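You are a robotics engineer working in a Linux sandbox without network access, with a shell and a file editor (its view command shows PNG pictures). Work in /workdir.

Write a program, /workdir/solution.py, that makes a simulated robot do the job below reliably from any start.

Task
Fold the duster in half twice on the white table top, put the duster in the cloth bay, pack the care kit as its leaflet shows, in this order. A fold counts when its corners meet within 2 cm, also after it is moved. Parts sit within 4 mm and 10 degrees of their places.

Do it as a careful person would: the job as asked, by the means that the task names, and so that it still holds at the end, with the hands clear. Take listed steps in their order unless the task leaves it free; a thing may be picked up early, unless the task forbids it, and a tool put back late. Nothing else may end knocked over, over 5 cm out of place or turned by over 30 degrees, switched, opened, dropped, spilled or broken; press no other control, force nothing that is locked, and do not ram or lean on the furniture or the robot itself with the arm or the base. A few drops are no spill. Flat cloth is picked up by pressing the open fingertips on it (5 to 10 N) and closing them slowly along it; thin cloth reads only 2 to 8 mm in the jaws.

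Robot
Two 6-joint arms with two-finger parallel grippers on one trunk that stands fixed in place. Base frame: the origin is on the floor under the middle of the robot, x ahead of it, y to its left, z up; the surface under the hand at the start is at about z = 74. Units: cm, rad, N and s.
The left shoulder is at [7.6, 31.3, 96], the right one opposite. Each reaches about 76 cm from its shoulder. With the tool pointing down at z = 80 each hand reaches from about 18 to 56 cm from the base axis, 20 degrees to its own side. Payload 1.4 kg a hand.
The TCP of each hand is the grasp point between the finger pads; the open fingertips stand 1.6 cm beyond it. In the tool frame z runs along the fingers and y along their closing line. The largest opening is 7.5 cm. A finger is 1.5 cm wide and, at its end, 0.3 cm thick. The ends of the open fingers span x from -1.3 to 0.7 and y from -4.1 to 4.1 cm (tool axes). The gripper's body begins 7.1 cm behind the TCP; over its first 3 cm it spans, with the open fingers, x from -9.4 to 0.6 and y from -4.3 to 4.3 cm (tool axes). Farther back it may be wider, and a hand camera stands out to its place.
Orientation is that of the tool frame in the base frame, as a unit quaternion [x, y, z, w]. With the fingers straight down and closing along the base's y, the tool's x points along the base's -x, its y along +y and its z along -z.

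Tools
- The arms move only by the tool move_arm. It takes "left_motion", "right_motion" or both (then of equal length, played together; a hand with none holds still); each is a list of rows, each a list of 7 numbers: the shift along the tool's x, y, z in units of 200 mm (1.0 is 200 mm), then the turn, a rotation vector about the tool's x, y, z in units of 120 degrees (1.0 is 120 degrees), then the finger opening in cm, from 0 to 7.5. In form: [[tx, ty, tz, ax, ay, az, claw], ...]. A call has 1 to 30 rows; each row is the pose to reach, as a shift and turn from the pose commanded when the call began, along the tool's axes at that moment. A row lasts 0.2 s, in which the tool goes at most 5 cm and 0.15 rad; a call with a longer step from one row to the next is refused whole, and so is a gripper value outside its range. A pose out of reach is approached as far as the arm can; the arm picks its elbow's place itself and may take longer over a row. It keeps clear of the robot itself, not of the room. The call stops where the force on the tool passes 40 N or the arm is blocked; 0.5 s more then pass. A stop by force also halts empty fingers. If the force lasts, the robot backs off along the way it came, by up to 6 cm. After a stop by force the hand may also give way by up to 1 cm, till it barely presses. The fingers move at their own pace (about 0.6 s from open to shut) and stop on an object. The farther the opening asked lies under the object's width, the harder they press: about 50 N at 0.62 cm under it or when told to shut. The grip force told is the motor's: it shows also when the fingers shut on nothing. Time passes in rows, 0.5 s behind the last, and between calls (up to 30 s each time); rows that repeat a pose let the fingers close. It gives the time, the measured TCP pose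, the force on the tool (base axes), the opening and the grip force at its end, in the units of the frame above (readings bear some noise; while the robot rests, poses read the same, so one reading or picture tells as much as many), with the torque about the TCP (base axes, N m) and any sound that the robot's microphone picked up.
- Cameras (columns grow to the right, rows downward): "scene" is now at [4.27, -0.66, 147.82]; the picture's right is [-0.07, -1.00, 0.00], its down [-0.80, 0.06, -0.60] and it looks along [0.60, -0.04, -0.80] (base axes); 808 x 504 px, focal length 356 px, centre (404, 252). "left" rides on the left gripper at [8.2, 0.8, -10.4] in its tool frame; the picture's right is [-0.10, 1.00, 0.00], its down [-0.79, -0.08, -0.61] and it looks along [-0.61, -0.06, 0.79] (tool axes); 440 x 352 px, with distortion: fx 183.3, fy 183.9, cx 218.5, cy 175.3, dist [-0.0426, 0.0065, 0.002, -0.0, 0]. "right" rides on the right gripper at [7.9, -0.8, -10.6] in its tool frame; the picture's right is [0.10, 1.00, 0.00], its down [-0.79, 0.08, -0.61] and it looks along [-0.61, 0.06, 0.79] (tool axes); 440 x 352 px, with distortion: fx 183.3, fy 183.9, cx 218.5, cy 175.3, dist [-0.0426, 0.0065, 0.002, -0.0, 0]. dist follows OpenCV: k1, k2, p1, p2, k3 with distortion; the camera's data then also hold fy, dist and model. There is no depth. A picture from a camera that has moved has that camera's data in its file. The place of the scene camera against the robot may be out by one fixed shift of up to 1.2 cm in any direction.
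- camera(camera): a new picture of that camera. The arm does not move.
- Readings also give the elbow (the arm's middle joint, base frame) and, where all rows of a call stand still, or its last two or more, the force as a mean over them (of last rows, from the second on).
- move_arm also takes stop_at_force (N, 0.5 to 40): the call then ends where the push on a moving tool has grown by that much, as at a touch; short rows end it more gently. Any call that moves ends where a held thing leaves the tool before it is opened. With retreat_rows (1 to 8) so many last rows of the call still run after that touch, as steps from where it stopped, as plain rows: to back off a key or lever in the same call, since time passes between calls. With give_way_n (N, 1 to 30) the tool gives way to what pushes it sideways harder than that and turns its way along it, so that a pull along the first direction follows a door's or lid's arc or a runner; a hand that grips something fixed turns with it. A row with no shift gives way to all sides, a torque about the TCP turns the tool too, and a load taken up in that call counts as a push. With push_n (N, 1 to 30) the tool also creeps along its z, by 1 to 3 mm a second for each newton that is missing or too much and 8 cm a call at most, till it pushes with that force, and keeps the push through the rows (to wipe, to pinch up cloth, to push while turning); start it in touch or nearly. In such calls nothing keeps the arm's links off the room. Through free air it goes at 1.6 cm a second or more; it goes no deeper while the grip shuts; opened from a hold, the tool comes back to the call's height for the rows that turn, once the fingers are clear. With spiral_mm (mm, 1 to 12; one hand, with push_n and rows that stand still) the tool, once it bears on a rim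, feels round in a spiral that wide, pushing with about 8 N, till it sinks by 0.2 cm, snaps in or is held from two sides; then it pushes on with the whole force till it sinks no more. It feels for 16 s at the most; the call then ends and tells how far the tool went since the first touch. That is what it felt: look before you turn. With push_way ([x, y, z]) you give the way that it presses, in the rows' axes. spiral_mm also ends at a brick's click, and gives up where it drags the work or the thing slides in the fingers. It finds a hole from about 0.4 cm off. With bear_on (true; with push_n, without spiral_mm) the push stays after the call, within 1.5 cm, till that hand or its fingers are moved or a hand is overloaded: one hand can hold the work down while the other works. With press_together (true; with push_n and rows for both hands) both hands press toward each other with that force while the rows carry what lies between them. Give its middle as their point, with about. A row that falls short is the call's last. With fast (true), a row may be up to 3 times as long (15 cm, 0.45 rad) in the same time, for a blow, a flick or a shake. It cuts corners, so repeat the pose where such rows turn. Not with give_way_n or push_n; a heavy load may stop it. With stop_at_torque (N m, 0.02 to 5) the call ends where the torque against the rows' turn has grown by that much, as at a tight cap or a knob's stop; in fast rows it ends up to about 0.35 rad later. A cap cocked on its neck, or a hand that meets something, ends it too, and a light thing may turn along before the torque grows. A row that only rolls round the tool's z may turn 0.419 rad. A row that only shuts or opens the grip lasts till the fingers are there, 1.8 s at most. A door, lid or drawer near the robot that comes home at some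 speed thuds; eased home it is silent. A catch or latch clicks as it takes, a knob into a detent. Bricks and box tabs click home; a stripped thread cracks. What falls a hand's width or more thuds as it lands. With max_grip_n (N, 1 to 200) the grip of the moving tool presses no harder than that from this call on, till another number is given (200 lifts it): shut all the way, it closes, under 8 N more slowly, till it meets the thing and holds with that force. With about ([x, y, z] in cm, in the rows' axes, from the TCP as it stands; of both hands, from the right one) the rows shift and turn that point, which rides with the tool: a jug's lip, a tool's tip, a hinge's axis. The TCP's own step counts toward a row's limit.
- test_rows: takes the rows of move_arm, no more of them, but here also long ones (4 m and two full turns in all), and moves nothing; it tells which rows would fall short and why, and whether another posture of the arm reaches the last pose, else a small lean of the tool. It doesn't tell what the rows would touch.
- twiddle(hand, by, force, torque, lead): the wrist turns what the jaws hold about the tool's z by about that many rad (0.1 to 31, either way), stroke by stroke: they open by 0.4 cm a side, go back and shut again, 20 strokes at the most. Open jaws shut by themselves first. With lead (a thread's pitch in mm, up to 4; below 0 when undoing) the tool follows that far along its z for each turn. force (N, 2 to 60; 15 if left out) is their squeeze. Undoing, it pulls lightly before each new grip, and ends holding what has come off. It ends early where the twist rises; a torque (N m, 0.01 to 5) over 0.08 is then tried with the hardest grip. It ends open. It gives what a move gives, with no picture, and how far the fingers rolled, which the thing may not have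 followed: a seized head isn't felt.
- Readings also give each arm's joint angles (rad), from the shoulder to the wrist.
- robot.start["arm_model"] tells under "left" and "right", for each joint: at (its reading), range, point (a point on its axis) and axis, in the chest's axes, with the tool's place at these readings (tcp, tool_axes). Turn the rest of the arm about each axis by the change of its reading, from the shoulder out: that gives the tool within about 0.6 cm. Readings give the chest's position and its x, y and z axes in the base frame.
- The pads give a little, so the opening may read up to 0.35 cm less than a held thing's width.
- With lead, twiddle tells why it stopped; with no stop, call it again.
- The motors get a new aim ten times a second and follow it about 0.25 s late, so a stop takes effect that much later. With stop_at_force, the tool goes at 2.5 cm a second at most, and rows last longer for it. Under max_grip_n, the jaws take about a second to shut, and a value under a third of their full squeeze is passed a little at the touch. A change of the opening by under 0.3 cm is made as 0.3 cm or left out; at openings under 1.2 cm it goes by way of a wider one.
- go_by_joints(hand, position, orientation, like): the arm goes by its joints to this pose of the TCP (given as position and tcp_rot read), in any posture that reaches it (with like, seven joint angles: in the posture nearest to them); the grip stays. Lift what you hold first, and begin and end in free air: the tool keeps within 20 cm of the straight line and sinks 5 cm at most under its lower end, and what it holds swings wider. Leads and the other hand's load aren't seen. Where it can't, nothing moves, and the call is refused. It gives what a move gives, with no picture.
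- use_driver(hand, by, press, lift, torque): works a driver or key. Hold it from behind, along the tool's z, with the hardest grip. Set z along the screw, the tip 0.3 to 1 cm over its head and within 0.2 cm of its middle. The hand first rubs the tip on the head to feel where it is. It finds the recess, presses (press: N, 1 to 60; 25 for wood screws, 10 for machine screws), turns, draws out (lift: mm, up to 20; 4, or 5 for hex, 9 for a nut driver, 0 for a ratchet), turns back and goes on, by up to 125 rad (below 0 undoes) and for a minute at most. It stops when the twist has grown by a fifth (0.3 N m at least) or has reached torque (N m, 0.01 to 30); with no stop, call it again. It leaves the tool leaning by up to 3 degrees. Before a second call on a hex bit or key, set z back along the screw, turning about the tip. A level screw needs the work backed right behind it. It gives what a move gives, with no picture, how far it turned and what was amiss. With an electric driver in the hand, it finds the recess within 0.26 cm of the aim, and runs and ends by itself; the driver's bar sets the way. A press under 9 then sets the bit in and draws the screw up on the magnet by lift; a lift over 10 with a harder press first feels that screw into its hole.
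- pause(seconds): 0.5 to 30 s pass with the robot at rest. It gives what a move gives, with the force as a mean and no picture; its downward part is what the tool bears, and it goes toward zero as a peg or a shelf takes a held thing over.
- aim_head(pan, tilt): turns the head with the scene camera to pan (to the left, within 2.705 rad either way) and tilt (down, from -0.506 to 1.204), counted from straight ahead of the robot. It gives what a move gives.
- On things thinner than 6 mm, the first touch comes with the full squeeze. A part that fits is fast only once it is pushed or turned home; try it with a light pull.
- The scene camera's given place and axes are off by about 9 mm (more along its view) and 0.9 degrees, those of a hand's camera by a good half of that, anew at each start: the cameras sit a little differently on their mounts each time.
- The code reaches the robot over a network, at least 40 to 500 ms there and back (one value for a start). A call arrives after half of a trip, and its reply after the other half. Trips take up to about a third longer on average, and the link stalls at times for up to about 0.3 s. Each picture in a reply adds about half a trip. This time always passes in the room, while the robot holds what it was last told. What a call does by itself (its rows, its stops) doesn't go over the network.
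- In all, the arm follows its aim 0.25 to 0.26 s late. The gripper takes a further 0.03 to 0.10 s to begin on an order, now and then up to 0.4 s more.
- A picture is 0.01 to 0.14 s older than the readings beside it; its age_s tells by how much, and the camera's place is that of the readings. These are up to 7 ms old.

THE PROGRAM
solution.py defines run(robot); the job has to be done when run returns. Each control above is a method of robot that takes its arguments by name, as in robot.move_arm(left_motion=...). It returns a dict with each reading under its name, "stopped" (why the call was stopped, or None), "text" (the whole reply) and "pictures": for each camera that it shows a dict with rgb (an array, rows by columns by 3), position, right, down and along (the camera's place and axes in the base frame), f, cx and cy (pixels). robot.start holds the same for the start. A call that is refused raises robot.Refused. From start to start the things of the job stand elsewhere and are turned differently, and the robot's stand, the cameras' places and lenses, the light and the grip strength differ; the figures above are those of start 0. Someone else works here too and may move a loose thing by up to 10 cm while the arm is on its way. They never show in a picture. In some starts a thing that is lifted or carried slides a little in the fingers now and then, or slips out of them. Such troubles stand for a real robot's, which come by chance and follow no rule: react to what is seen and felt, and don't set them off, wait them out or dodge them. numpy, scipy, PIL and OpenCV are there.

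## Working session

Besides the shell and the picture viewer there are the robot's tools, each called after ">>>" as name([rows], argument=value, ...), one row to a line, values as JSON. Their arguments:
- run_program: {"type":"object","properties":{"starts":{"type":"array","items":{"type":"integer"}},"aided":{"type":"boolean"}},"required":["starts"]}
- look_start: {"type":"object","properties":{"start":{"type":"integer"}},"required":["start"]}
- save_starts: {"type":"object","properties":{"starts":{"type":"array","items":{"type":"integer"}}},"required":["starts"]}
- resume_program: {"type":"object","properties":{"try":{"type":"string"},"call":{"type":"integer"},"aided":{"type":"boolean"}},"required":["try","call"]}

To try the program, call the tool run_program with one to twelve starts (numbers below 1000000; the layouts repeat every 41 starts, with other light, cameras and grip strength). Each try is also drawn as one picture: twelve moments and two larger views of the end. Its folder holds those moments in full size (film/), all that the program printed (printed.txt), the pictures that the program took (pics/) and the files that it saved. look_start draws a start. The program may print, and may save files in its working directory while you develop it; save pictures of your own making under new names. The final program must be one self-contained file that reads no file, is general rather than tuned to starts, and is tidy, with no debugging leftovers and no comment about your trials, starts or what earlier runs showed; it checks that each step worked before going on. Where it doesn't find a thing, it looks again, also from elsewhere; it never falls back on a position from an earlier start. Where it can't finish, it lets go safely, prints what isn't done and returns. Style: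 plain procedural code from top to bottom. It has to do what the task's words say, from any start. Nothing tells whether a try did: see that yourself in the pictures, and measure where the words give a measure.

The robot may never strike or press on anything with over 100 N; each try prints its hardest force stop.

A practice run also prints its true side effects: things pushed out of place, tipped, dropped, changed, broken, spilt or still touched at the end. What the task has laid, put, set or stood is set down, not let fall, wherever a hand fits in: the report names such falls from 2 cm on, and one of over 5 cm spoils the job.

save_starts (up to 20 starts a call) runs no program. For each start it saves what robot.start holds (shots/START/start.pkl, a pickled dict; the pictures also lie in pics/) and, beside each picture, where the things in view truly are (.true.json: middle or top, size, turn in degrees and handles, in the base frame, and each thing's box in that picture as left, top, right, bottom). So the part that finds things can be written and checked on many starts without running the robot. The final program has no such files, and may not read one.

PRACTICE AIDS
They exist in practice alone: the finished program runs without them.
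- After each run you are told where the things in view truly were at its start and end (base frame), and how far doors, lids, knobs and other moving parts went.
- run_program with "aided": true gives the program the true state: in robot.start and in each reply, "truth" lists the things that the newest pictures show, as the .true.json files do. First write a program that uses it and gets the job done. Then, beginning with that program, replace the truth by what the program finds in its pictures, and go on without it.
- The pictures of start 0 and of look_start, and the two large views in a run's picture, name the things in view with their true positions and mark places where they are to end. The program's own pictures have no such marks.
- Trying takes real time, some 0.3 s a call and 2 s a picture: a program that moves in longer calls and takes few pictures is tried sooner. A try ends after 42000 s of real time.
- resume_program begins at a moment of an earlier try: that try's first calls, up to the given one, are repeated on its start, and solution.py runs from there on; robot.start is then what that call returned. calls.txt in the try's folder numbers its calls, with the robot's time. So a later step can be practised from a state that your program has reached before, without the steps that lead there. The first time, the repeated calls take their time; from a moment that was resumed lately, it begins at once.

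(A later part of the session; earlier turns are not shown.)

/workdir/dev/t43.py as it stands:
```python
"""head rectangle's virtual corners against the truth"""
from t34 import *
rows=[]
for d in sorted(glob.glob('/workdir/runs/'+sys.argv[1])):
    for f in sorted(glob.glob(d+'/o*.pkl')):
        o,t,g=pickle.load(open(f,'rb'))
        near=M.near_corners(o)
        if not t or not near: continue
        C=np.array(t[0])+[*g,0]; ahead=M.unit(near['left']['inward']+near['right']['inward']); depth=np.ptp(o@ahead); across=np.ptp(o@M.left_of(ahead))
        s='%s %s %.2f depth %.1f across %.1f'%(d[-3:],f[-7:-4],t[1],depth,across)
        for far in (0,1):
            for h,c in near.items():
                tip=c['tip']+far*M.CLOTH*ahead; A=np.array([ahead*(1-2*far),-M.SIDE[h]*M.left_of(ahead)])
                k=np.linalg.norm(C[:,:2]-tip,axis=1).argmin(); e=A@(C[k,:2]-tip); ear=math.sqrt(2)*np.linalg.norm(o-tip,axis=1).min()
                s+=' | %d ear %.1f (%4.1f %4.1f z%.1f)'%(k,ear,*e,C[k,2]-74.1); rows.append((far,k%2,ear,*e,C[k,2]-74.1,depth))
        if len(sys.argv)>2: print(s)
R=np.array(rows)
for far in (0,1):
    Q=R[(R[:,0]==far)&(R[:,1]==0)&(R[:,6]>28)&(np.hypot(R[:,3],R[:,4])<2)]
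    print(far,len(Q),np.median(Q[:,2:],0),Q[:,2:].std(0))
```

>>> run_program(starts=[86,101,109,105,99,95,82,104,91,92,89,112], aided=true)

```text
start 86: the program ran to its end; ended at 957 s after 675 calls; force stops 0; side effects: none; picture: runs/214_start86/film.png
truly, at the start (base frame, cm): duster middle [40.5, -19.1, 76.1], its own corners [[37.0, -22.6, 74.1], [45.7, -28.6, 74.9], [37.5, -24.2, 78.6], [35.1, -7.2, 74.1]], 21% lying open; white table top top [51.0, -17.0, 74.0], turned -90.0 degrees; cloth bay top [44.5, -49.5, 74.4], turned -90.0 degrees; worktop oil bottle middle [32.6, -2.7, 79.6], turned 57.0 degrees; green beeswax tin middle [22.9, -3.2, 76.3], turned 127.0 degrees; touch up pot middle [28.3, 30.3, 76.9], turned 30.0 degrees; cork block middle [47.9, 3.0, 77.7], turned -7.0 degrees; brown filler stick middle [61.2, 21.8, 77.0], turned 145.0 degrees; white filler stick middle [22.6, 9.9, 77.0], turned 152.0 degrees; black filler stick middle [50.2, 10.1, 77.0], turned 86.0 degrees; yellow filler stick middle [38.6, 20.3, 77.0], turned -48.0 degrees; folded shorts middle [36.0, 63.8, 76.4], turned -89.0 degrees; folded shorts middle [35.4, 62.9, 74.8], turned -91.0 degrees; care kit caddy middle [38.1, -49.5, 75.7], turned -90.0 degrees; level middle [56.5, 70.0, 75.8], turned -84.0 degrees; care kit leaflet middle [67.3, -46.7, 87.3], turned -90.0 degrees
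truly, at the end (base frame, cm): duster middle [51.1, -1.6, 75.6], its own corners [[52.9, 13.7, 75.2], [55.0, 12.7, 74.8], [49.2, -8.7, 75.4], [47.3, -9.2, 74.1]], 33% lying open; white table top top [51.0, -17.0, 74.0], turned -90.0 degrees; cloth bay top [44.5, -49.5, 74.4], turned -90.0 degrees; worktop oil bottle middle [36.1, 36.0, 79.6], turned 119.0 degrees; green beeswax tin middle [54.7, 31.1, 76.3], turned -126.0 degrees; touch up pot middle [28.3, 30.3, 76.9], turned 30.0 degrees; cork block middle [49.5, 7.2, 75.3], turned 10.0 degrees; brown filler stick middle [43.1, 26.8, 77.0], turned 175.0 degrees; white filler stick middle [45.4, 32.7, 77.0], turned -176.0 degrees; black filler stick middle [27.0, 35.7, 77.0], turned 105.0 degrees; yellow filler stick middle [36.2, 26.6, 77.0], turned -7.0 degrees; care kit caddy middle [38.1, -49.5, 75.7], turned -90.0 degrees; folded shorts middle [36.0, 63.8, 76.4], turned -89.0 degrees; folded shorts middle [35.4, 62.9, 74.8], turned -91.0 degrees

start 101: the program ran to its end; ended at 924 s after 559 calls; force stops 0; side effects: none; picture: runs/214_start101/film.png
truly, at the start (base frame, cm): duster middle [38.8, -13.2, 76.4], its own corners [[33.3, -15.1, 74.1], [42.2, -20.6, 74.1], [32.4, -17.3, 76.2], [33.2, -2.7, 74.1]], 21% lying open; white table top top [51.0, -12.0, 74.0], turned -90.0 degrees; cloth bay top [44.5, -44.5, 74.4], turned -90.0 degrees; worktop oil bottle middle [29.2, 7.9, 79.6], turned 62.0 degrees; green beeswax tin middle [35.1, 36.2, 76.3], turned -107.0 degrees; touch up pot middle [64.1, 17.1, 76.9], turned 35.0 degrees; cork block middle [43.6, 33.5, 77.7], turned 102.0 degrees; brown filler stick middle [60.0, 7.6, 77.0], turned -118.0 degrees; white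 filler stick middle [46.5, 17.9, 77.0], turned 102.0 degrees; black filler stick middle [39.0, 10.3, 77.0], turned -2.0 degrees; yellow filler stick middle [20.8, 27.5, 77.0], turned -172.0 degrees; care kit caddy middle [38.1, -44.5, 75.7], turned -90.0 degrees; folded shorts middle [36.0, 68.8, 76.4], turned -89.0 degrees; folded shorts middle [35.4, 67.9, 74.8], turned -91.0 degrees
truly, at the end (base frame, cm): duster middle [48.7, -1.0, 74.1], its own corners [[35.3, 7.6, 74.1], [63.7, 4.2, 74.1], [63.9, 3.9, 74.5], [35.2, 7.5, 75.3]], 51% lying open; white table top top [51.0, -12.0, 74.0], turned -90.0 degrees; cloth bay top [44.5, -44.5, 74.4], turned -90.0 degrees; worktop oil bottle middle [51.5, 40.2, 79.6], turned 120.0 degrees; green beeswax tin middle [35.1, 36.2, 76.3], turned -107.0 degrees; touch up pot middle [52.4, 29.7, 76.9], turned 47.0 degrees; cork block middle [43.6, 33.5, 77.7], turned 102.0 degrees; brown filler stick middle [40.6, 39.9, 77.0], turned -74.0 degrees; white filler stick middle [36.8, 26.6, 77.0], turned 84.0 degrees; black filler stick middle [29.0, 28.4, 77.0], turned -4.0 degrees; yellow filler stick middle [20.8, 27.5, 77.0], turned -172.0 degrees; care kit caddy middle [38.1, -44.5, 75.7], turned -90.0 degrees; folded shorts middle [36.0, 68.8, 76.4], turned -89.0 degrees; folded shorts middle [35.4, 67.9, 74.8], turned -91.0 degrees

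start 109: the program ran to its end; ended at 923 s after 516 calls; force stops 0; side effects: none; picture: runs/214_start109/film.png
truly, at the start (base frame, cm): duster middle [54.5, 1.3, 76.3], its own corners [[49.1, 1.2, 74.2], [53.0, -9.9, 74.2], [48.7, -0.9, 78.9], [57.4, 14.3, 74.1]], 21% lying open; cloth bay top [54.5, -34.5, 74.4], turned -90.0 degrees; worktop oil bottle middle [33.4, 36.7, 79.6], turned 6.0 degrees; green beeswax tin middle [75.8, 16.6, 76.3], turned 53.0 degrees; touch up pot middle [41.9, 45.9, 76.9], turned 140.0 degrees; cork block middle [46.6, 16.9, 77.7], turned 144.0 degrees; brown filler stick middle [50.7, 47.1, 77.0], turned -57.0 degrees; white filler stick middle [60.2, 21.7, 77.0], turned -4.0 degrees; black filler stick middle [54.6, 24.5, 77.0], turned -82.0 degrees; yellow filler stick middle [71.2, 33.4, 77.0], turned -77.0 degrees; care kit caddy middle [48.1, -34.5, 75.7], turned -90.0 degrees
truly, at the end (base frame, cm): duster middle [44.5, 0.2, 74.1], its own corners [[30.7, 15.3, 74.1], [32.7, -10.2, 74.1], [58.3, -15.1, 74.9], [58.9, 13.2, 74.1]], 99% lying open; white table top top [61.0, -2.0, 74.0], turned -90.0 degrees; cloth bay top [54.5, -34.5, 74.4], turned -90.0 degrees; worktop oil bottle middle [33.4, 36.7, 79.6], turned 6.0 degrees; green beeswax tin middle [75.8, 16.6, 76.3], turned 53.0 degrees; touch up pot middle [41.9, 45.9, 76.9], turned 140.0 degrees; cork block middle [44.7, 35.4, 77.7], turned -172.0 degrees; brown filler stick middle [50.7, 47.1, 77.0], turned -57.0 degrees; white filler stick middle [33.7, 26.6, 77.0], turned -8.0 degrees; black filler stick middle [32.5, 47.5, 77.0], turned -56.0 degrees; yellow filler stick middle [71.2, 33.4, 77.0], turned -77.0 degrees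; care kit caddy middle [48.1, -34.5, 75.7], turned -90.0 degrees; folded shorts middle [46.0, 78.8, 76.4], turned -89.0 degrees; folded shorts middle [45.4, 78.0, 74.8], turned -91.0 degrees

start 105: the program ran to its end; ended at 928 s after 502 calls; force stops 0; side effects: none; picture: runs/214_start105/film.png
truly, at the start (base frame, cm): duster middle [51.5, 1.9, 76.2], its own corners [[46.2, 2.4, 74.1], [51.0, -9.8, 74.1], [46.0, -0.5, 78.6], [55.7, 14.9, 74.1]], 21% lying open; white table top top [61.0, 3.0, 74.0], turned -90.0 degrees; cloth bay top [54.5, -29.5, 74.4], turned -90.0 degrees; worktop oil bottle middle [56.4, 50.0, 79.6], turned -177.0 degrees; green beeswax tin middle [46.0, 35.2, 76.3], turned 57.0 degrees; touch up pot middle [62.8, 34.2, 76.9], turned -38.0 degrees; cork block middle [41.5, 19.9, 77.7], turned 49.0 degrees; brown filler stick middle [29.8, 14.0, 77.0], turned -86.0 degrees; white filler stick middle [44.1, 45.2, 77.0], turned 66.0 degrees; black filler stick middle [38.2, 33.6, 77.0], turned -56.0 degrees; yellow filler stick middle [55.6, 18.5, 77.0], turned 172.0 degrees; care kit caddy middle [48.1, -29.5, 75.7], turned -90.0 degrees
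truly, at the end (base frame, cm): duster middle [49.0, -1.0, 74.2], its own corners [[35.3, 7.4, 74.3], [63.4, 4.5, 74.8], [63.8, 4.5, 74.9], [35.5, 7.1, 74.9]], 50% lying open; white table top top [61.0, 3.0, 74.0], turned -90.0 degrees; cloth bay top [54.5, -29.5, 74.4], turned -90.0 degrees; worktop oil bottle middle [56.4, 50.0, 79.6], turned -177.0 degrees; green beeswax tin middle [46.0, 35.2, 76.3], turned 57.0 degrees; touch up pot middle [62.8, 34.2, 76.9], turned -38.0 degrees; cork block middle [36.1, 54.2, 77.7], turned 128.0 degrees; brown filler stick middle [36.0, 43.6, 77.0], turned -65.0 degrees; white filler stick middle [44.1, 45.2, 77.0], turned 66.0 degrees; black filler stick middle [38.2, 33.6, 77.0], turned -56.0 degrees; yellow filler stick middle [46.4, 52.8, 77.0], turned -150.0 degrees; care kit caddy middle [48.1, -29.5, 75.7], turned -90.0 degrees

start 99: the program ran to its end; ended at 904 s after 456 calls; force stops 0; side effects: none; picture: runs/214_start99/film.png
truly, at the start (base frame, cm): duster middle [43.4, 9.2, 76.2], its own corners [[39.3, 7.1, 74.1], [45.1, -2.2, 74.1], [39.2, 3.6, 77.7], [44.3, 22.1, 74.4]], 21% lying open; white table top top [61.0, 3.0, 74.0], turned -90.0 degrees; cloth bay top [54.5, -29.5, 74.4], turned -90.0 degrees; worktop oil bottle middle [69.7, 15.0, 79.6], turned 161.0 degrees; green beeswax tin middle [58.2, 37.2, 76.3], turned -173.0 degrees; touch up pot middle [43.2, 54.0, 76.9], turned -123.0 degrees; cork block middle [35.6, 25.1, 77.7], turned -32.0 degrees; brown filler stick middle [56.8, 15.1, 77.0], turned -97.0 degrees; white filler stick middle [49.6, 35.0, 77.0], turned 3.0 degrees; black filler stick middle [35.5, 35.7, 77.0], turned -104.0 degrees; yellow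 filler stick middle [45.0, 34.7, 77.0], turned 88.0 degrees; care kit caddy middle [48.1, -29.5, 75.7], turned -90.0 degrees; folded shorts middle [46.0, 83.8, 76.4], turned -89.0 degrees; folded shorts middle [45.4, 83.0, 74.8], turned -91.0 degrees
truly, at the end (base frame, cm): duster middle [54.9, 4.3, 75.6], its own corners [[56.9, -9.3, 74.1], [54.1, -8.6, 75.7], [54.1, 15.9, 74.1], [52.2, 13.0, 74.1]], 24% lying open; white table top top [61.0, 3.0, 74.0], turned -90.0 degrees; cloth bay top [54.5, -29.5, 74.4], turned -90.0 degrees; worktop oil bottle middle [37.2, 45.3, 79.6], turned -142.0 degrees; green beeswax tin middle [58.2, 37.2, 76.3], turned -173.0 degrees; touch up pot middle [43.2, 54.0, 76.9], turned -123.0 degrees; cork block middle [49.4, 45.3, 77.7], turned 20.0 degrees; brown filler stick middle [32.8, 55.6, 77.0], turned -46.0 degrees; white filler stick middle [49.6, 35.0, 77.0], turned 3.0 degrees; black filler stick middle [35.5, 35.7, 77.0], turned -104.0 degrees; yellow filler stick middle [45.0, 34.7, 77.0], turned 88.0 degrees; care kit caddy middle [48.1, -29.5, 75.7], turned -90.0 degrees

start 95: the program ran to its end; ended at 949 s after 464 calls; force stops 0; side effects: none; picture: runs/214_start95/film.png
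truly, at the start (base frame, cm): duster middle [40.3, -5.9, 76.1], its own corners [[36.4, -9.4, 74.1], [45.4, -14.4, 74.1], [36.1, -11.2, 77.9], [33.3, 4.3, 74.1]], 22% lying open; white table top top [56.0, -7.0, 74.0], turned -90.0 degrees; cloth bay top [49.5, -39.5, 74.4], turned -90.0 degrees; worktop oil bottle middle [68.9, 29.8, 79.6], turned -76.0 degrees; green beeswax tin middle [40.9, 44.3, 76.3], turned 132.0 degrees; touch up pot middle [67.2, 3.7, 76.9], turned -157.0 degrees; cork block middle [40.9, 20.5, 77.7], turned 104.0 degrees; brown filler stick middle [60.2, 23.1, 77.0], turned 45.0 degrees; white filler stick middle [30.2, 6.6, 77.0], turned 34.0 degrees; black filler stick middle [46.2, 13.8, 77.0], turned 19.0 degrees; yellow filler stick middle [64.4, 13.8, 77.0], turned 48.0 degrees; care kit caddy middle [43.1, -39.5, 75.7], turned -90.0 degrees; folded shorts middle [41.0, 73.8, 76.4], turned -89.0 degrees; folded shorts middle [40.4, 72.9, 74.8], turned -91.0 degrees
truly, at the end (base frame, cm): duster middle [36.6, -0.2, 74.2], its own corners [[43.5, -15.2, 74.4], [43.6, -15.0, 74.7], [43.4, 14.7, 74.9], [43.4, 14.2, 74.1]], 51% lying open; white table top top [56.0, -7.0, 74.0], turned -90.0 degrees; cloth bay top [49.5, -39.5, 74.4], turned -90.0 degrees; worktop oil bottle middle [68.9, 29.8, 79.6], turned -76.0 degrees; green beeswax tin middle [40.9, 44.3, 76.3], turned 132.0 degrees; touch up pot middle [67.2, 3.7, 76.9], turned -157.0 degrees; cork block middle [36.5, 28.9, 77.7], turned 89.0 degrees; brown filler stick middle [46.2, 34.8, 77.0], turned 97.0 degrees; white filler stick middle [32.6, 38.2, 77.0], turned 107.0 degrees; black filler stick middle [29.3, 45.7, 77.0], turned 33.0 degrees; yellow filler stick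 middle [45.7, 25.9, 77.0], turned 84.0 degrees; care kit caddy middle [43.1, -39.5, 75.7], turned -90.0 degrees; folded shorts middle [41.0, 73.8, 76.4], turned -89.0 degrees; folded shorts middle [40.4, 72.9, 74.8], turned -91.0 degrees

start 82: the program ran to its end; ended at 960 s after 520 calls; force stops 0; side effects: none; picture: runs/214_start82/film.png
truly, at the start (base frame, cm): duster middle [44.5, -1.4, 76.1], its own corners [[39.5, -3.5, 74.1], [48.4, -9.6, 74.1], [40.3, -5.3, 78.1], [39.3, 10.0, 74.1]], 23% lying open; white table top top [56.0, -2.0, 74.0], turned -90.0 degrees; cloth bay top [49.5, -34.5, 74.4], turned -90.0 degrees; worktop oil bottle middle [46.2, 33.6, 79.6], turned 90.0 degrees; green beeswax tin middle [58.2, 34.9, 76.3], turned -35.0 degrees; touch up pot middle [26.5, 37.8, 76.9], turned 155.0 degrees; cork block middle [39.4, 33.1, 77.7], turned 136.0 degrees; brown filler stick middle [29.1, 11.7, 77.0], turned -33.0 degrees; white filler stick middle [59.6, 14.6, 77.0], turned 73.0 degrees; black filler stick middle [40.8, 16.8, 77.0], turned -26.0 degrees; yellow filler stick middle [50.0, 24.0, 77.0], turned 122.0 degrees; care kit caddy middle [43.1, -34.5, 75.7], turned -90.0 degrees; folded shorts middle [41.0, 78.8, 76.4], turned -89.0 degrees; folded shorts middle [40.4, 77.9, 74.8], turned -91.0 degrees
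truly, at the end (base frame, cm): duster middle [36.3, 0.6, 74.2], its own corners [[42.4, 15.6, 74.1], [43.0, 15.4, 75.1], [43.4, -14.2, 74.7], [43.0, -13.0, 74.6]], 51% lying open; white table top top [56.0, -2.0, 74.0], turned -90.0 degrees; cloth bay top [49.5, -34.5, 74.4], turned -90.0 degrees; worktop oil bottle middle [46.2, 33.6, 79.6], turned 90.0 degrees; green beeswax tin middle [58.2, 34.9, 76.3], turned -35.0 degrees; touch up pot middle [26.5, 37.8, 76.9], turned 155.0 degrees; cork block middle [39.4, 33.1, 77.7], turned 136.0 degrees; brown filler stick middle [33.9, 41.9, 77.0], turned 23.0 degrees; white filler stick middle [40.5, 44.6, 77.0], turned 113.0 degrees; black filler stick middle [30.6, 29.8, 77.0], turned 0.0 degrees; yellow filler stick middle [27.6, 47.8, 77.0], turned 129.0 degrees; care kit caddy middle [43.1, -34.5, 75.7], turned -90.0 degrees; folded shorts middle [41.0, 78.8, 76.4], turned -89.0 degrees; folded shorts middle [40.4, 77.9, 74.8], turned -91.0 degrees

start 104: the program ran to its end; ended at 911 s after 531 calls; force stops 0; side effects: none; picture: runs/214_start104/film.png
truly, at the start (base frame, cm): duster middle [48.8, -9.8, 76.4], its own corners [[44.4, -7.8, 74.9], [46.9, -21.5, 75.1], [45.6, -10.7, 80.6], [50.1, 3.1, 76.5]], 22% lying open; white table top top [56.0, -7.0, 74.0], turned -90.0 degrees; cloth bay top [49.5, -39.5, 74.4], turned -90.0 degrees; worktop oil bottle middle [30.3, 25.2, 79.6], turned 85.0 degrees; green beeswax tin middle [41.5, 39.2, 76.3], turned 171.0 degrees; touch up pot middle [37.7, 5.1, 76.9], turned -25.0 degrees; cork block middle [55.1, 32.4, 77.7], turned 25.0 degrees; brown filler stick middle [34.9, 37.5, 77.0], turned -121.0 degrees; white filler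 stick middle [62.1, 17.8, 77.0], turned -123.0 degrees; black filler stick middle [48.6, 20.5, 77.0], turned -83.0 degrees; yellow filler stick middle [29.5, 10.2, 77.0], turned -44.0 degrees; care kit caddy middle [43.1, -39.5, 75.7], turned -90.0 degrees
truly, at the end (base frame, cm): duster middle [42.0, -2.8, 74.2], its own corners [[50.0, -17.3, 75.7], [51.2, 11.4, 74.5], [28.5, 11.8, 74.1], [29.2, -16.7, 74.8]], 86% lying open; white table top top [56.0, -7.0, 74.0], turned -90.0 degrees; cloth bay top [49.5, -39.5, 74.4], turned -90.0 degrees; worktop oil bottle middle [28.2, 44.0, 79.6], turned 129.0 degrees; green beeswax tin middle [41.5, 39.2, 76.3], turned 171.0 degrees; touch up pot middle [37.1, 27.7, 76.9], turned 9.0 degrees; cork block middle [55.1, 32.4, 77.7], turned 25.0 degrees; brown filler stick middle [34.9, 37.5, 77.0], turned -121.0 degrees; white filler stick middle [48.8, 45.5, 77.0], turned -70.0 degrees; black filler stick middle [47.6, 24.6, 74.9], turned -80.0 degrees; yellow filler stick middle [28.3, 32.1, 77.0], turned 6.0 degrees; care kit caddy middle [43.1, -39.5, 75.7], turned -90.0 degrees; folded shorts middle [41.0, 73.8, 76.4], turned -89.0 degrees; folded shorts middle [40.4, 72.9, 74.8], turned -91.0 degrees

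start 91: the program ran to its end; ended at 921 s after 524 calls; force stops 0; side effects: none; picture: runs/214_start91/film.png
truly, at the start (base frame, cm): duster middle [46.4, -18.3, 76.2], its own corners [[41.6, -18.1, 74.1], [44.7, -27.9, 74.1], [39.1, -16.8, 77.1], [54.7, -7.0, 74.1]], 21% lying open; white table top top [51.0, -17.0, 74.0], turned -90.0 degrees; cloth bay top [44.5, -49.5, 74.4], turned -90.0 degrees; worktop oil bottle middle [61.0, 15.2, 79.6], turned 125.0 degrees; green beeswax tin middle [61.8, 27.5, 76.3], turned -39.0 degrees; touch up pot middle [48.6, 19.8, 76.9], turned 40.0 degrees; cork block middle [43.2, 5.3, 77.7], turned 29.0 degrees; brown filler stick middle [38.8, 16.2, 77.0], turned -14.0 degrees; white filler stick middle [54.3, 7.5, 77.0], turned 112.0 degrees; black filler stick middle [33.5, 22.1, 77.0], turned -97.0 degrees; yellow filler stick middle [37.0, -0.3, 77.0], turned 32.0 degrees; folded shorts middle [36.0, 63.8, 76.4], turned -89.0 degrees; folded shorts middle [35.4, 62.9, 74.8], turned -91.0 degrees; care kit caddy middle [38.1, -49.5, 75.7], turned -90.0 degrees; level middle [56.5, 70.0, 75.8], turned -84.0 degrees
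truly, at the end (base frame, cm): duster middle [47.9, -1.7, 74.1], its own corners [[33.5, 6.3, 74.2], [62.5, 3.7, 74.7], [62.9, 3.9, 74.9], [33.8, 5.9, 74.9]], 52% lying open; white table top top [51.0, -17.0, 74.0], turned -90.0 degrees; cloth bay top [44.5, -49.5, 74.4], turned -90.0 degrees; worktop oil bottle middle [32.8, 35.5, 79.6], turned 153.0 degrees; green beeswax tin middle [61.8, 27.5, 76.3], turned -39.0 degrees; touch up pot middle [46.8, 26.7, 76.9], turned 49.0 degrees; cork block middle [51.4, 35.8, 77.7], turned 97.0 degrees; brown filler stick middle [27.4, 28.1, 77.0], turned -3.0 degrees; white filler stick middle [31.6, 28.0, 77.0], turned 177.0 degrees; black filler stick middle [42.3, 34.1, 77.0], turned -83.0 degrees; yellow filler stick middle [36.4, 26.6, 77.0], turned 84.0 degrees; care kit caddy middle [38.1, -49.5, 75.7], turned -90.0 degrees; folded shorts middle [36.0, 63.8, 76.4], turned -89.0 degrees; folded shorts middle [35.4, 62.9, 74.8], turned -91.0 degrees

start 92: the program ran to its end; ended at 946 s after 602 calls; force stops 0; side effects: none; picture: runs/214_start92/film.png
truly, at the start (base frame, cm): duster middle [39.9, -7.0, 76.3], its own corners [[34.7, -8.7, 74.1], [41.4, -16.6, 75.3], [36.0, -10.6, 79.5], [35.4, 5.1, 74.1]], 21% lying open; white table top top [46.0, -7.0, 74.0], turned -90.0 degrees; cloth bay top [39.5, -39.5, 74.4], turned -90.0 degrees; worktop oil bottle middle [27.1, 5.6, 79.6], turned 21.0 degrees; green beeswax tin middle [48.8, 10.0, 76.3], turned -19.0 degrees; touch up pot middle [46.0, 39.6, 76.9], turned -38.0 degrees; cork block middle [46.6, 29.1, 77.7], turned -125.0 degrees; brown filler stick middle [41.7, 12.6, 77.0], turned -108.0 degrees; white filler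 stick middle [26.1, 14.0, 77.0], turned -1.0 degrees; black filler stick middle [27.5, 44.1, 77.0], turned 13.0 degrees; yellow filler stick middle [32.0, 14.4, 77.0], turned -100.0 degrees; care kit caddy middle [33.1, -39.5, 75.7], turned -90.0 degrees; folded shorts middle [31.0, 73.8, 76.4], turned -89.0 degrees; folded shorts middle [30.4, 72.9, 74.8], turned -91.0 degrees; care kit leaflet middle [65.0, -37.2, 87.3], turned -89.0 degrees
truly, at the end (base frame, cm): duster middle [45.0, -2.3, 74.5], its own corners [[34.9, -1.3, 74.1], [49.9, -22.2, 74.1], [30.1, -1.8, 74.1], [50.5, 14.3, 74.1]], 48% lying open; white table top top [46.0, -7.0, 74.0], turned -90.0 degrees; cloth bay top [42.6, -40.0, 74.4], turned -91.0 degrees; worktop oil bottle middle [34.7, 36.4, 79.6], turned 84.0 degrees; green beeswax tin middle [55.4, 44.0, 76.3], turned 22.0 degrees; touch up pot middle [46.0, 39.6, 76.9], turned -38.0 degrees; cork block middle [46.6, 29.1, 77.7], turned -125.0 degrees; brown filler stick middle [39.1, 28.9, 77.0], turned -91.0 degrees; white filler stick middle [35.9, 45.5, 77.0], turned 28.0 degrees; black filler stick middle [27.5, 44.1, 77.0], turned 13.0 degrees; yellow filler stick middle [31.5, 27.6, 77.0], turned -95.0 degrees; care kit caddy middle [36.2, -39.8, 75.7], turned -91.0 degrees; folded shorts middle [31.0, 73.8, 76.4], turned -89.0 degrees; folded shorts middle [30.4, 72.9, 74.8], turned -91.0 degrees

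start 89: the program ran to its end; ended at 1024 s after 678 calls; force stops 0; side effects: none; picture: runs/214_start89/film.png
truly, at the start (base frame, cm): duster middle [38.2, -7.2, 76.0], its own corners [[35.4, -12.6, 74.1], [43.7, -16.1, 74.1], [33.9, -11.5, 77.5], [33.6, 4.1, 74.1]], 21% lying open; white table top top [46.0, -7.0, 74.0], turned -90.0 degrees; cloth bay top [39.5, -39.5, 74.4], turned -90.0 degrees; worktop oil bottle middle [22.2, 23.3, 79.6], turned 63.0 degrees; green beeswax tin middle [23.9, 35.4, 76.3], turned 66.0 degrees; touch up pot middle [40.4, 30.3, 76.9], turned -177.0 degrees; cork block middle [49.1, 24.3, 77.7], turned 154.0 degrees; brown filler stick middle [41.5, 24.4, 77.0], turned 149.0 degrees; white filler stick middle [53.2, 8.3, 77.0], turned -5.0 degrees; black filler stick middle [36.1, 15.5, 77.0], turned 90.0 degrees; yellow filler stick middle [22.9, 12.4, 77.0], turned -117.0 degrees; folded shorts middle [31.0, 73.8, 76.4], turned -89.0 degrees; care kit caddy middle [33.1, -39.5, 75.7], turned -90.0 degrees; folded shorts middle [30.4, 72.9, 74.8], turned -91.0 degrees; care kit leaflet middle [66.0, -35.8, 87.3], turned -98.0 degrees
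truly, at the end (base frame, cm): duster middle [53.0, 0.9, 74.7], its own corners [[49.6, -9.1, 74.1], [55.6, 15.1, 74.8], [56.7, 14.8, 75.3], [47.8, -9.9, 74.1]], 36% lying open; white table top top [46.0, -7.0, 74.0], turned -90.0 degrees; cloth bay top [43.4, -40.0, 74.4], turned -92.0 degrees; worktop oil bottle middle [34.2, 39.5, 79.6], turned 130.0 degrees; green beeswax tin middle [23.9, 35.4, 76.3], turned 66.0 degrees; touch up pot middle [40.4, 30.3, 76.9], turned -177.0 degrees; cork block middle [50.8, 30.5, 77.7], turned -179.0 degrees; brown filler stick middle [41.5, 24.4, 77.0], turned 149.0 degrees; white filler stick middle [28.0, 45.7, 77.0], turned 36.0 degrees; black filler stick middle [43.2, 38.1, 77.0], turned 103.0 degrees; yellow filler stick middle [31.4, 28.9, 77.0], turned -91.0 degrees; care kit caddy middle [37.0, -39.8, 75.7], turned -92.0 degrees; folded shorts middle [31.0, 73.8, 76.4], turned -89.0 degrees; folded shorts middle [30.4, 72.9, 74.8], turned -91.0 degrees

start 112: the program ran to its end; ended at 917 s after 570 calls; force stops 0; side effects: none; picture: runs/214_start112/film.png
truly, at the start (base frame, cm): duster middle [50.4, -15.8, 75.9], its own corners [[44.9, -16.0, 74.1], [49.1, -26.1, 74.1], [43.6, -17.9, 77.9], [52.4, -2.7, 74.1]], 22% lying open; white table top top [56.0, -17.0, 74.0], turned -90.0 degrees; cloth bay top [49.5, -49.5, 74.4], turned -90.0 degrees; worktop oil bottle middle [50.7, 19.1, 79.6], turned -134.0 degrees; green beeswax tin middle [32.0, 21.8, 76.3], turned -109.0 degrees; touch up pot middle [43.3, 19.4, 76.9], turned -52.0 degrees; cork block middle [35.8, -6.8, 77.7], turned 93.0 degrees; brown filler stick middle [59.1, 2.7, 77.0], turned 143.0 degrees; white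 filler stick middle [37.8, 11.3, 77.0], turned 92.0 degrees; black filler stick middle [55.4, 26.3, 77.0], turned -110.0 degrees; yellow filler stick middle [44.6, 7.4, 77.0], turned 163.0 degrees; folded shorts middle [41.0, 63.8, 76.4], turned -89.0 degrees; folded shorts middle [40.4, 62.9, 74.8], turned -91.0 degrees; care kit caddy middle [43.1, -49.5, 75.7], turned -90.0 degrees
truly, at the end (base frame, cm): duster middle [41.3, -1.6, 74.1], its own corners [[55.8, -15.9, 74.8], [27.2, -16.5, 74.1], [26.7, 12.6, 75.2], [55.3, 12.5, 74.9]], 98% lying open; white table top top [56.0, -17.0, 74.0], turned -90.0 degrees; cloth bay top [49.5, -49.5, 74.4], turned -90.0 degrees; worktop oil bottle middle [32.4, 36.2, 79.6], turned -107.0 degrees; green beeswax tin middle [42.9, 31.8, 76.3], turned -89.0 degrees; touch up pot middle [51.9, 36.4, 76.9], turned -29.0 degrees; cork block middle [50.0, 28.7, 77.7], turned 88.0 degrees; brown filler stick middle [60.6, 36.1, 77.0], turned -174.0 degrees; white filler stick middle [31.0, 27.2, 77.0], turned 84.0 degrees; black filler stick middle [55.4, 26.3, 77.0], turned -110.0 degrees; yellow filler stick middle [38.4, 36.3, 77.0], turned -169.0 degrees; care kit caddy middle [43.1, -49.5, 75.7], turned -90.0 degrees; folded shorts middle [41.0, 63.8, 76.4], turned -89.0 degrees; folded shorts middle [40.4, 62.9, 74.8], turned -91.0 degrees
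```

```bash
cd /workdir/dev; python3 s2.py '214*' 2>&1 | cut -c1-420; echo; python3 t43.py '214*' 1 2>&1 | cut -c1-200 | head -70
```

```text
82: 10=23 T 13=44 U arm! 16=45 U 19=43 Et 23=56 N 25=50 U arm! lost:take_up 30=45 N 32=76 E 36=87 Bf 37=86 E 41=99 Bf 42=98 Bn 43=99 Bn 44=99 E 48=98 Bf 49=96 E f FOLDED@946 (0.6 -0.2 1.0) (0.4 -1.2 0.1) 1.0 67=51
86: 15=21 T 18=40 U arm! 21=48 N 23=71 U 26=70 E 30=91 E 34=95 E f 40=85 E 44=93 E f 50=86 E f FOLDED@791 (-0.5 -0.8 1.3) (-0.3 -0.4 0.1) 1.9 FOLDED@815 (-0.1 -0.6 0.9) (-0.4 -0.5 0.0) 1.5 74=51 75=50 TURNED(1.3 1.3) rej(1.3 1.3 29.2) arm! lost:turn_strip 76=50 T 79=33
89: 12=21 T 15=41 U 18=34 N 20=44 U 23=44 U 26=57 U arm! 29=65 E 33=75 E f FOLDED@820 (0.3 -0.2 0.0) (0.5 -0.2 0.4) 1.4 52=50 53=51 TURNED(0.2 0.7) 54=51 TURNED(0.2 0.7) rej(0.2 0.7 28.8) arm! lost:turn_strip 55=51 T 58=36
91: 16=21 T 19=20 T 22=38 U 25=56 Et 29=75 Bf 30=80 Bf 31=81 Bn 32=81 E f 38=84 Bf 39=86 Bn 40=87 Bn 41=85 E f 47=86 Bf 48=88 Bf 49=88 E f FOLDED@827 (-0.1 -0.3 0.8) (0.1 -0.4 0.2) 2.4 FOLDED@852 (-0.3 -0.4 0.8) (0.2 -0.4 0.3) 2.1 73=51 74=52 TURNED(0.5 0.9) 75=52 TURNED(0.5 0.9) rej(0.5 0.9 29.5) arm! lost:turn_strip 76=52
92: 12=21 T 15=38 N 17=33 T 20=24 T 23=26 T 26=38 T 29=45 N 31=27 T 34=48
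95: 12=22 T 15=53 U 18=55 Et 22=81 Bf 23=84 Bf 24=86 Bf 25=87 E f FOLDED@584 (0.0 0.0 0.6) (0.7 -0.1 0.0) 1.0 43=51 44=51 TURNED(0.6 0.6) 45=51 TURNED(0.6 0.6) rej(0.6 0.6 29.2) arm! lost:turn_strip 46=51 U 49=40 T 52=40 N 54=78 E f FOLDED@933 (0.0 0.5 0.8) (0.1 0.2 0.3) 0.8 72=51
99: 8=21 T 11=25 T 14=42 U 17=51 U 20=72 E arm! lost:take_up 24=72 U 27=77 E 31=98 Bf 32=98 E f FOLDED@629 (1.6 -0.2 0.1) (0.9 0.4 0.3) 1.6 50=48 51=49 TURNED(1.1 1.5) rej(1.1 1.5 28.9) arm! lost:turn_strip 52=49 U 55=41 T 58=33 N 60=24
101: 12=21 T 15=47 U 18=54 U 21=43 N 23=80 E f 29=87 E f FOLDED@531 (0.1 -1.1 0.1) (0.4 0.2 0.1) 0.9 47=51 48=51 TURNED(0.5 0.9) 49=51 TURNED(0.5 0.9) rej(0.5 0.9 29.5) arm! lost:turn_strip 50=51 U 53=87 E 57=99 Bf 58=99 E 62=88 Bf 63=99 E f FOLDED@848 (0.5 -0.3 1.1) (-0.4 -0.2 0.4) 1.0 81=52 arm! 82=52 TURNED(0.6 1.3) lost:take_both_layers 85=51
104: 12=22 T 15=28 N 17=35 U 21=77 E 25=97 Bf 26=96 E f 32=87 Bf 33=88 E f FOLDED@639 (0.4 0.8 0.2) (-0.1 0.3 0.3) 1.2 51=53 52=52 TURNED(0.6 0.9) 53=52 TURNED(0.6 0.9) rej(0.6 0.9 29.7) arm! lost:turn_strip 54=52 U arm! lost:take_up 58=47 T 61=44 U 64=78 E 68=86
105: 8=21 T 11=24 T 14=48 N 16=79 E f FOLDED@404 (0.4 0.1 0.2) (0.0 0.2 0.4) 1.6 34=51 35=51 TURNED(0.3 0.7) 36=51 TURNED(0.3 0.7) rej(0.3 0.7 29.4) arm! lost:turn_strip 37=51 T 40=48 U 43=49 U 46=56 Et 50=84 Bf 51=89 Bf 52=89 Bn 53=89 Bf 54=90 E f FOLDED@854 (0.0 -0.2 0.5) (0.1 -0.4 0.2) 1.0 72=51 73=50 TURNED(0.4 0.6) lost:take_both_layers 76=50
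109: 8=21 T 11=40 U 14=57 E 18=96 Bf 19=99 E f FOLDED@391 (0.2 0.2 0.7) (-0.2 -0.1 0.0) 0.8 37=51 38=51 TURNED(0.2 1.0) 39=51 TURNED(0.2 1.0) rej(0.2 1.0 29.5) arm! lost:turn_strip 40=51 U arm! lost:take_up 44=48 T 47=43 U 51=67 U 54=71 U arm! lost:take_up 56=71 N 58=75 E 62=96 Bf 63=97 Bn 64=98 Bf 65=99
112: 16=22 T 19=56 U 22=71 E 26=99 Bf 27=98 E f 34=80 Bf 35=94 Bn 36=94 E 40=100 Bf 41=100 E f FOLDED@638 (1.0 -0.1 0.2) (-0.4 0.1 0.4) 1.5 59=52 60=52 TURNED(0.6 0.9) 61=52 TURNED(0.6 0.9) rej(0.6 0.9 29.4) arm! lost:turn_strip 62=52 U 65=48 U 68=52 N 70=61 U 73=73 E 77=98

Traceback (most recent call last):
  File "/workdir/dev/t43.py", line 7, in <module>
    near=M.near_corners(o)
         ^^^^^^^^^^^^^^
AttributeError: module 'sol2' has no attribute 'near_corners'. Did you mean: 'near_corner'?
```

```bash
cd /workdir; grep -n -i -E "cork|zone left|Not done" runs/214_start86/log.txt | cut -c1-200 | head -20; echo; grep -n -i -E "black|zone left|Not done" runs/214_start104/log.txt | cut -c1-200 | head -20; cat runs/214_start86/printed.txt | tail -3; cat runs/214_start104/printed.txt | tail -3
```

```text
5:  40.7 search cork 9 0.82 [48.2  3.1 77.7] [47.9, 3.0, 77.7]
59: 244.3 zone left with ['cork']
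326: 955.5 Not done: folding the duster and putting it in the cloth bay (time).
327: 957.0 In the cloth bay: nothing. Packed: pot, tin, bottle, cork, black, brown, yellow, white

1:  38.9 caddy 0.8819876168415243 [ 43.24 -39.52  74.  ] table [56.75 -6.91] {'black': -9.15, 'brown': -5.45, 'yellow': 5.45, 'white': 9.15}
6:  38.9 search black 9 0.76 [49.  20.7 77. ] [48.6, 20.5, 77.0]
36: 133.1 shift left black pitch 0 cost 1.08 [49.04 20.72 77.  ] [35.75 46.09 77.  ]
37: 137.2 look black 0.75 [-0.3   0.16 -0.  ] [48.6, 20.5, 77.0]
38: 140.2 look black 0.82 [ 0.21 -0.07 -0.  ] [48.6, 20.5, 77.0]
42: 148.8 search black 1 0.48 [47.9 24.8 74.9] [47.6, 24.6, 74.9]
43: 156.3 search black 3 0.78 [47.9 24.8 74.9] [47.6, 24.6, 74.9]
51: 180.4 zone left with []
301: 910.1 Not done: folding the duster and putting it in the cloth bay (time).
302: 911.4 In the cloth bay: nothing. Packed: pot, tin, bottle, cork, black, brown, yellow, white
```

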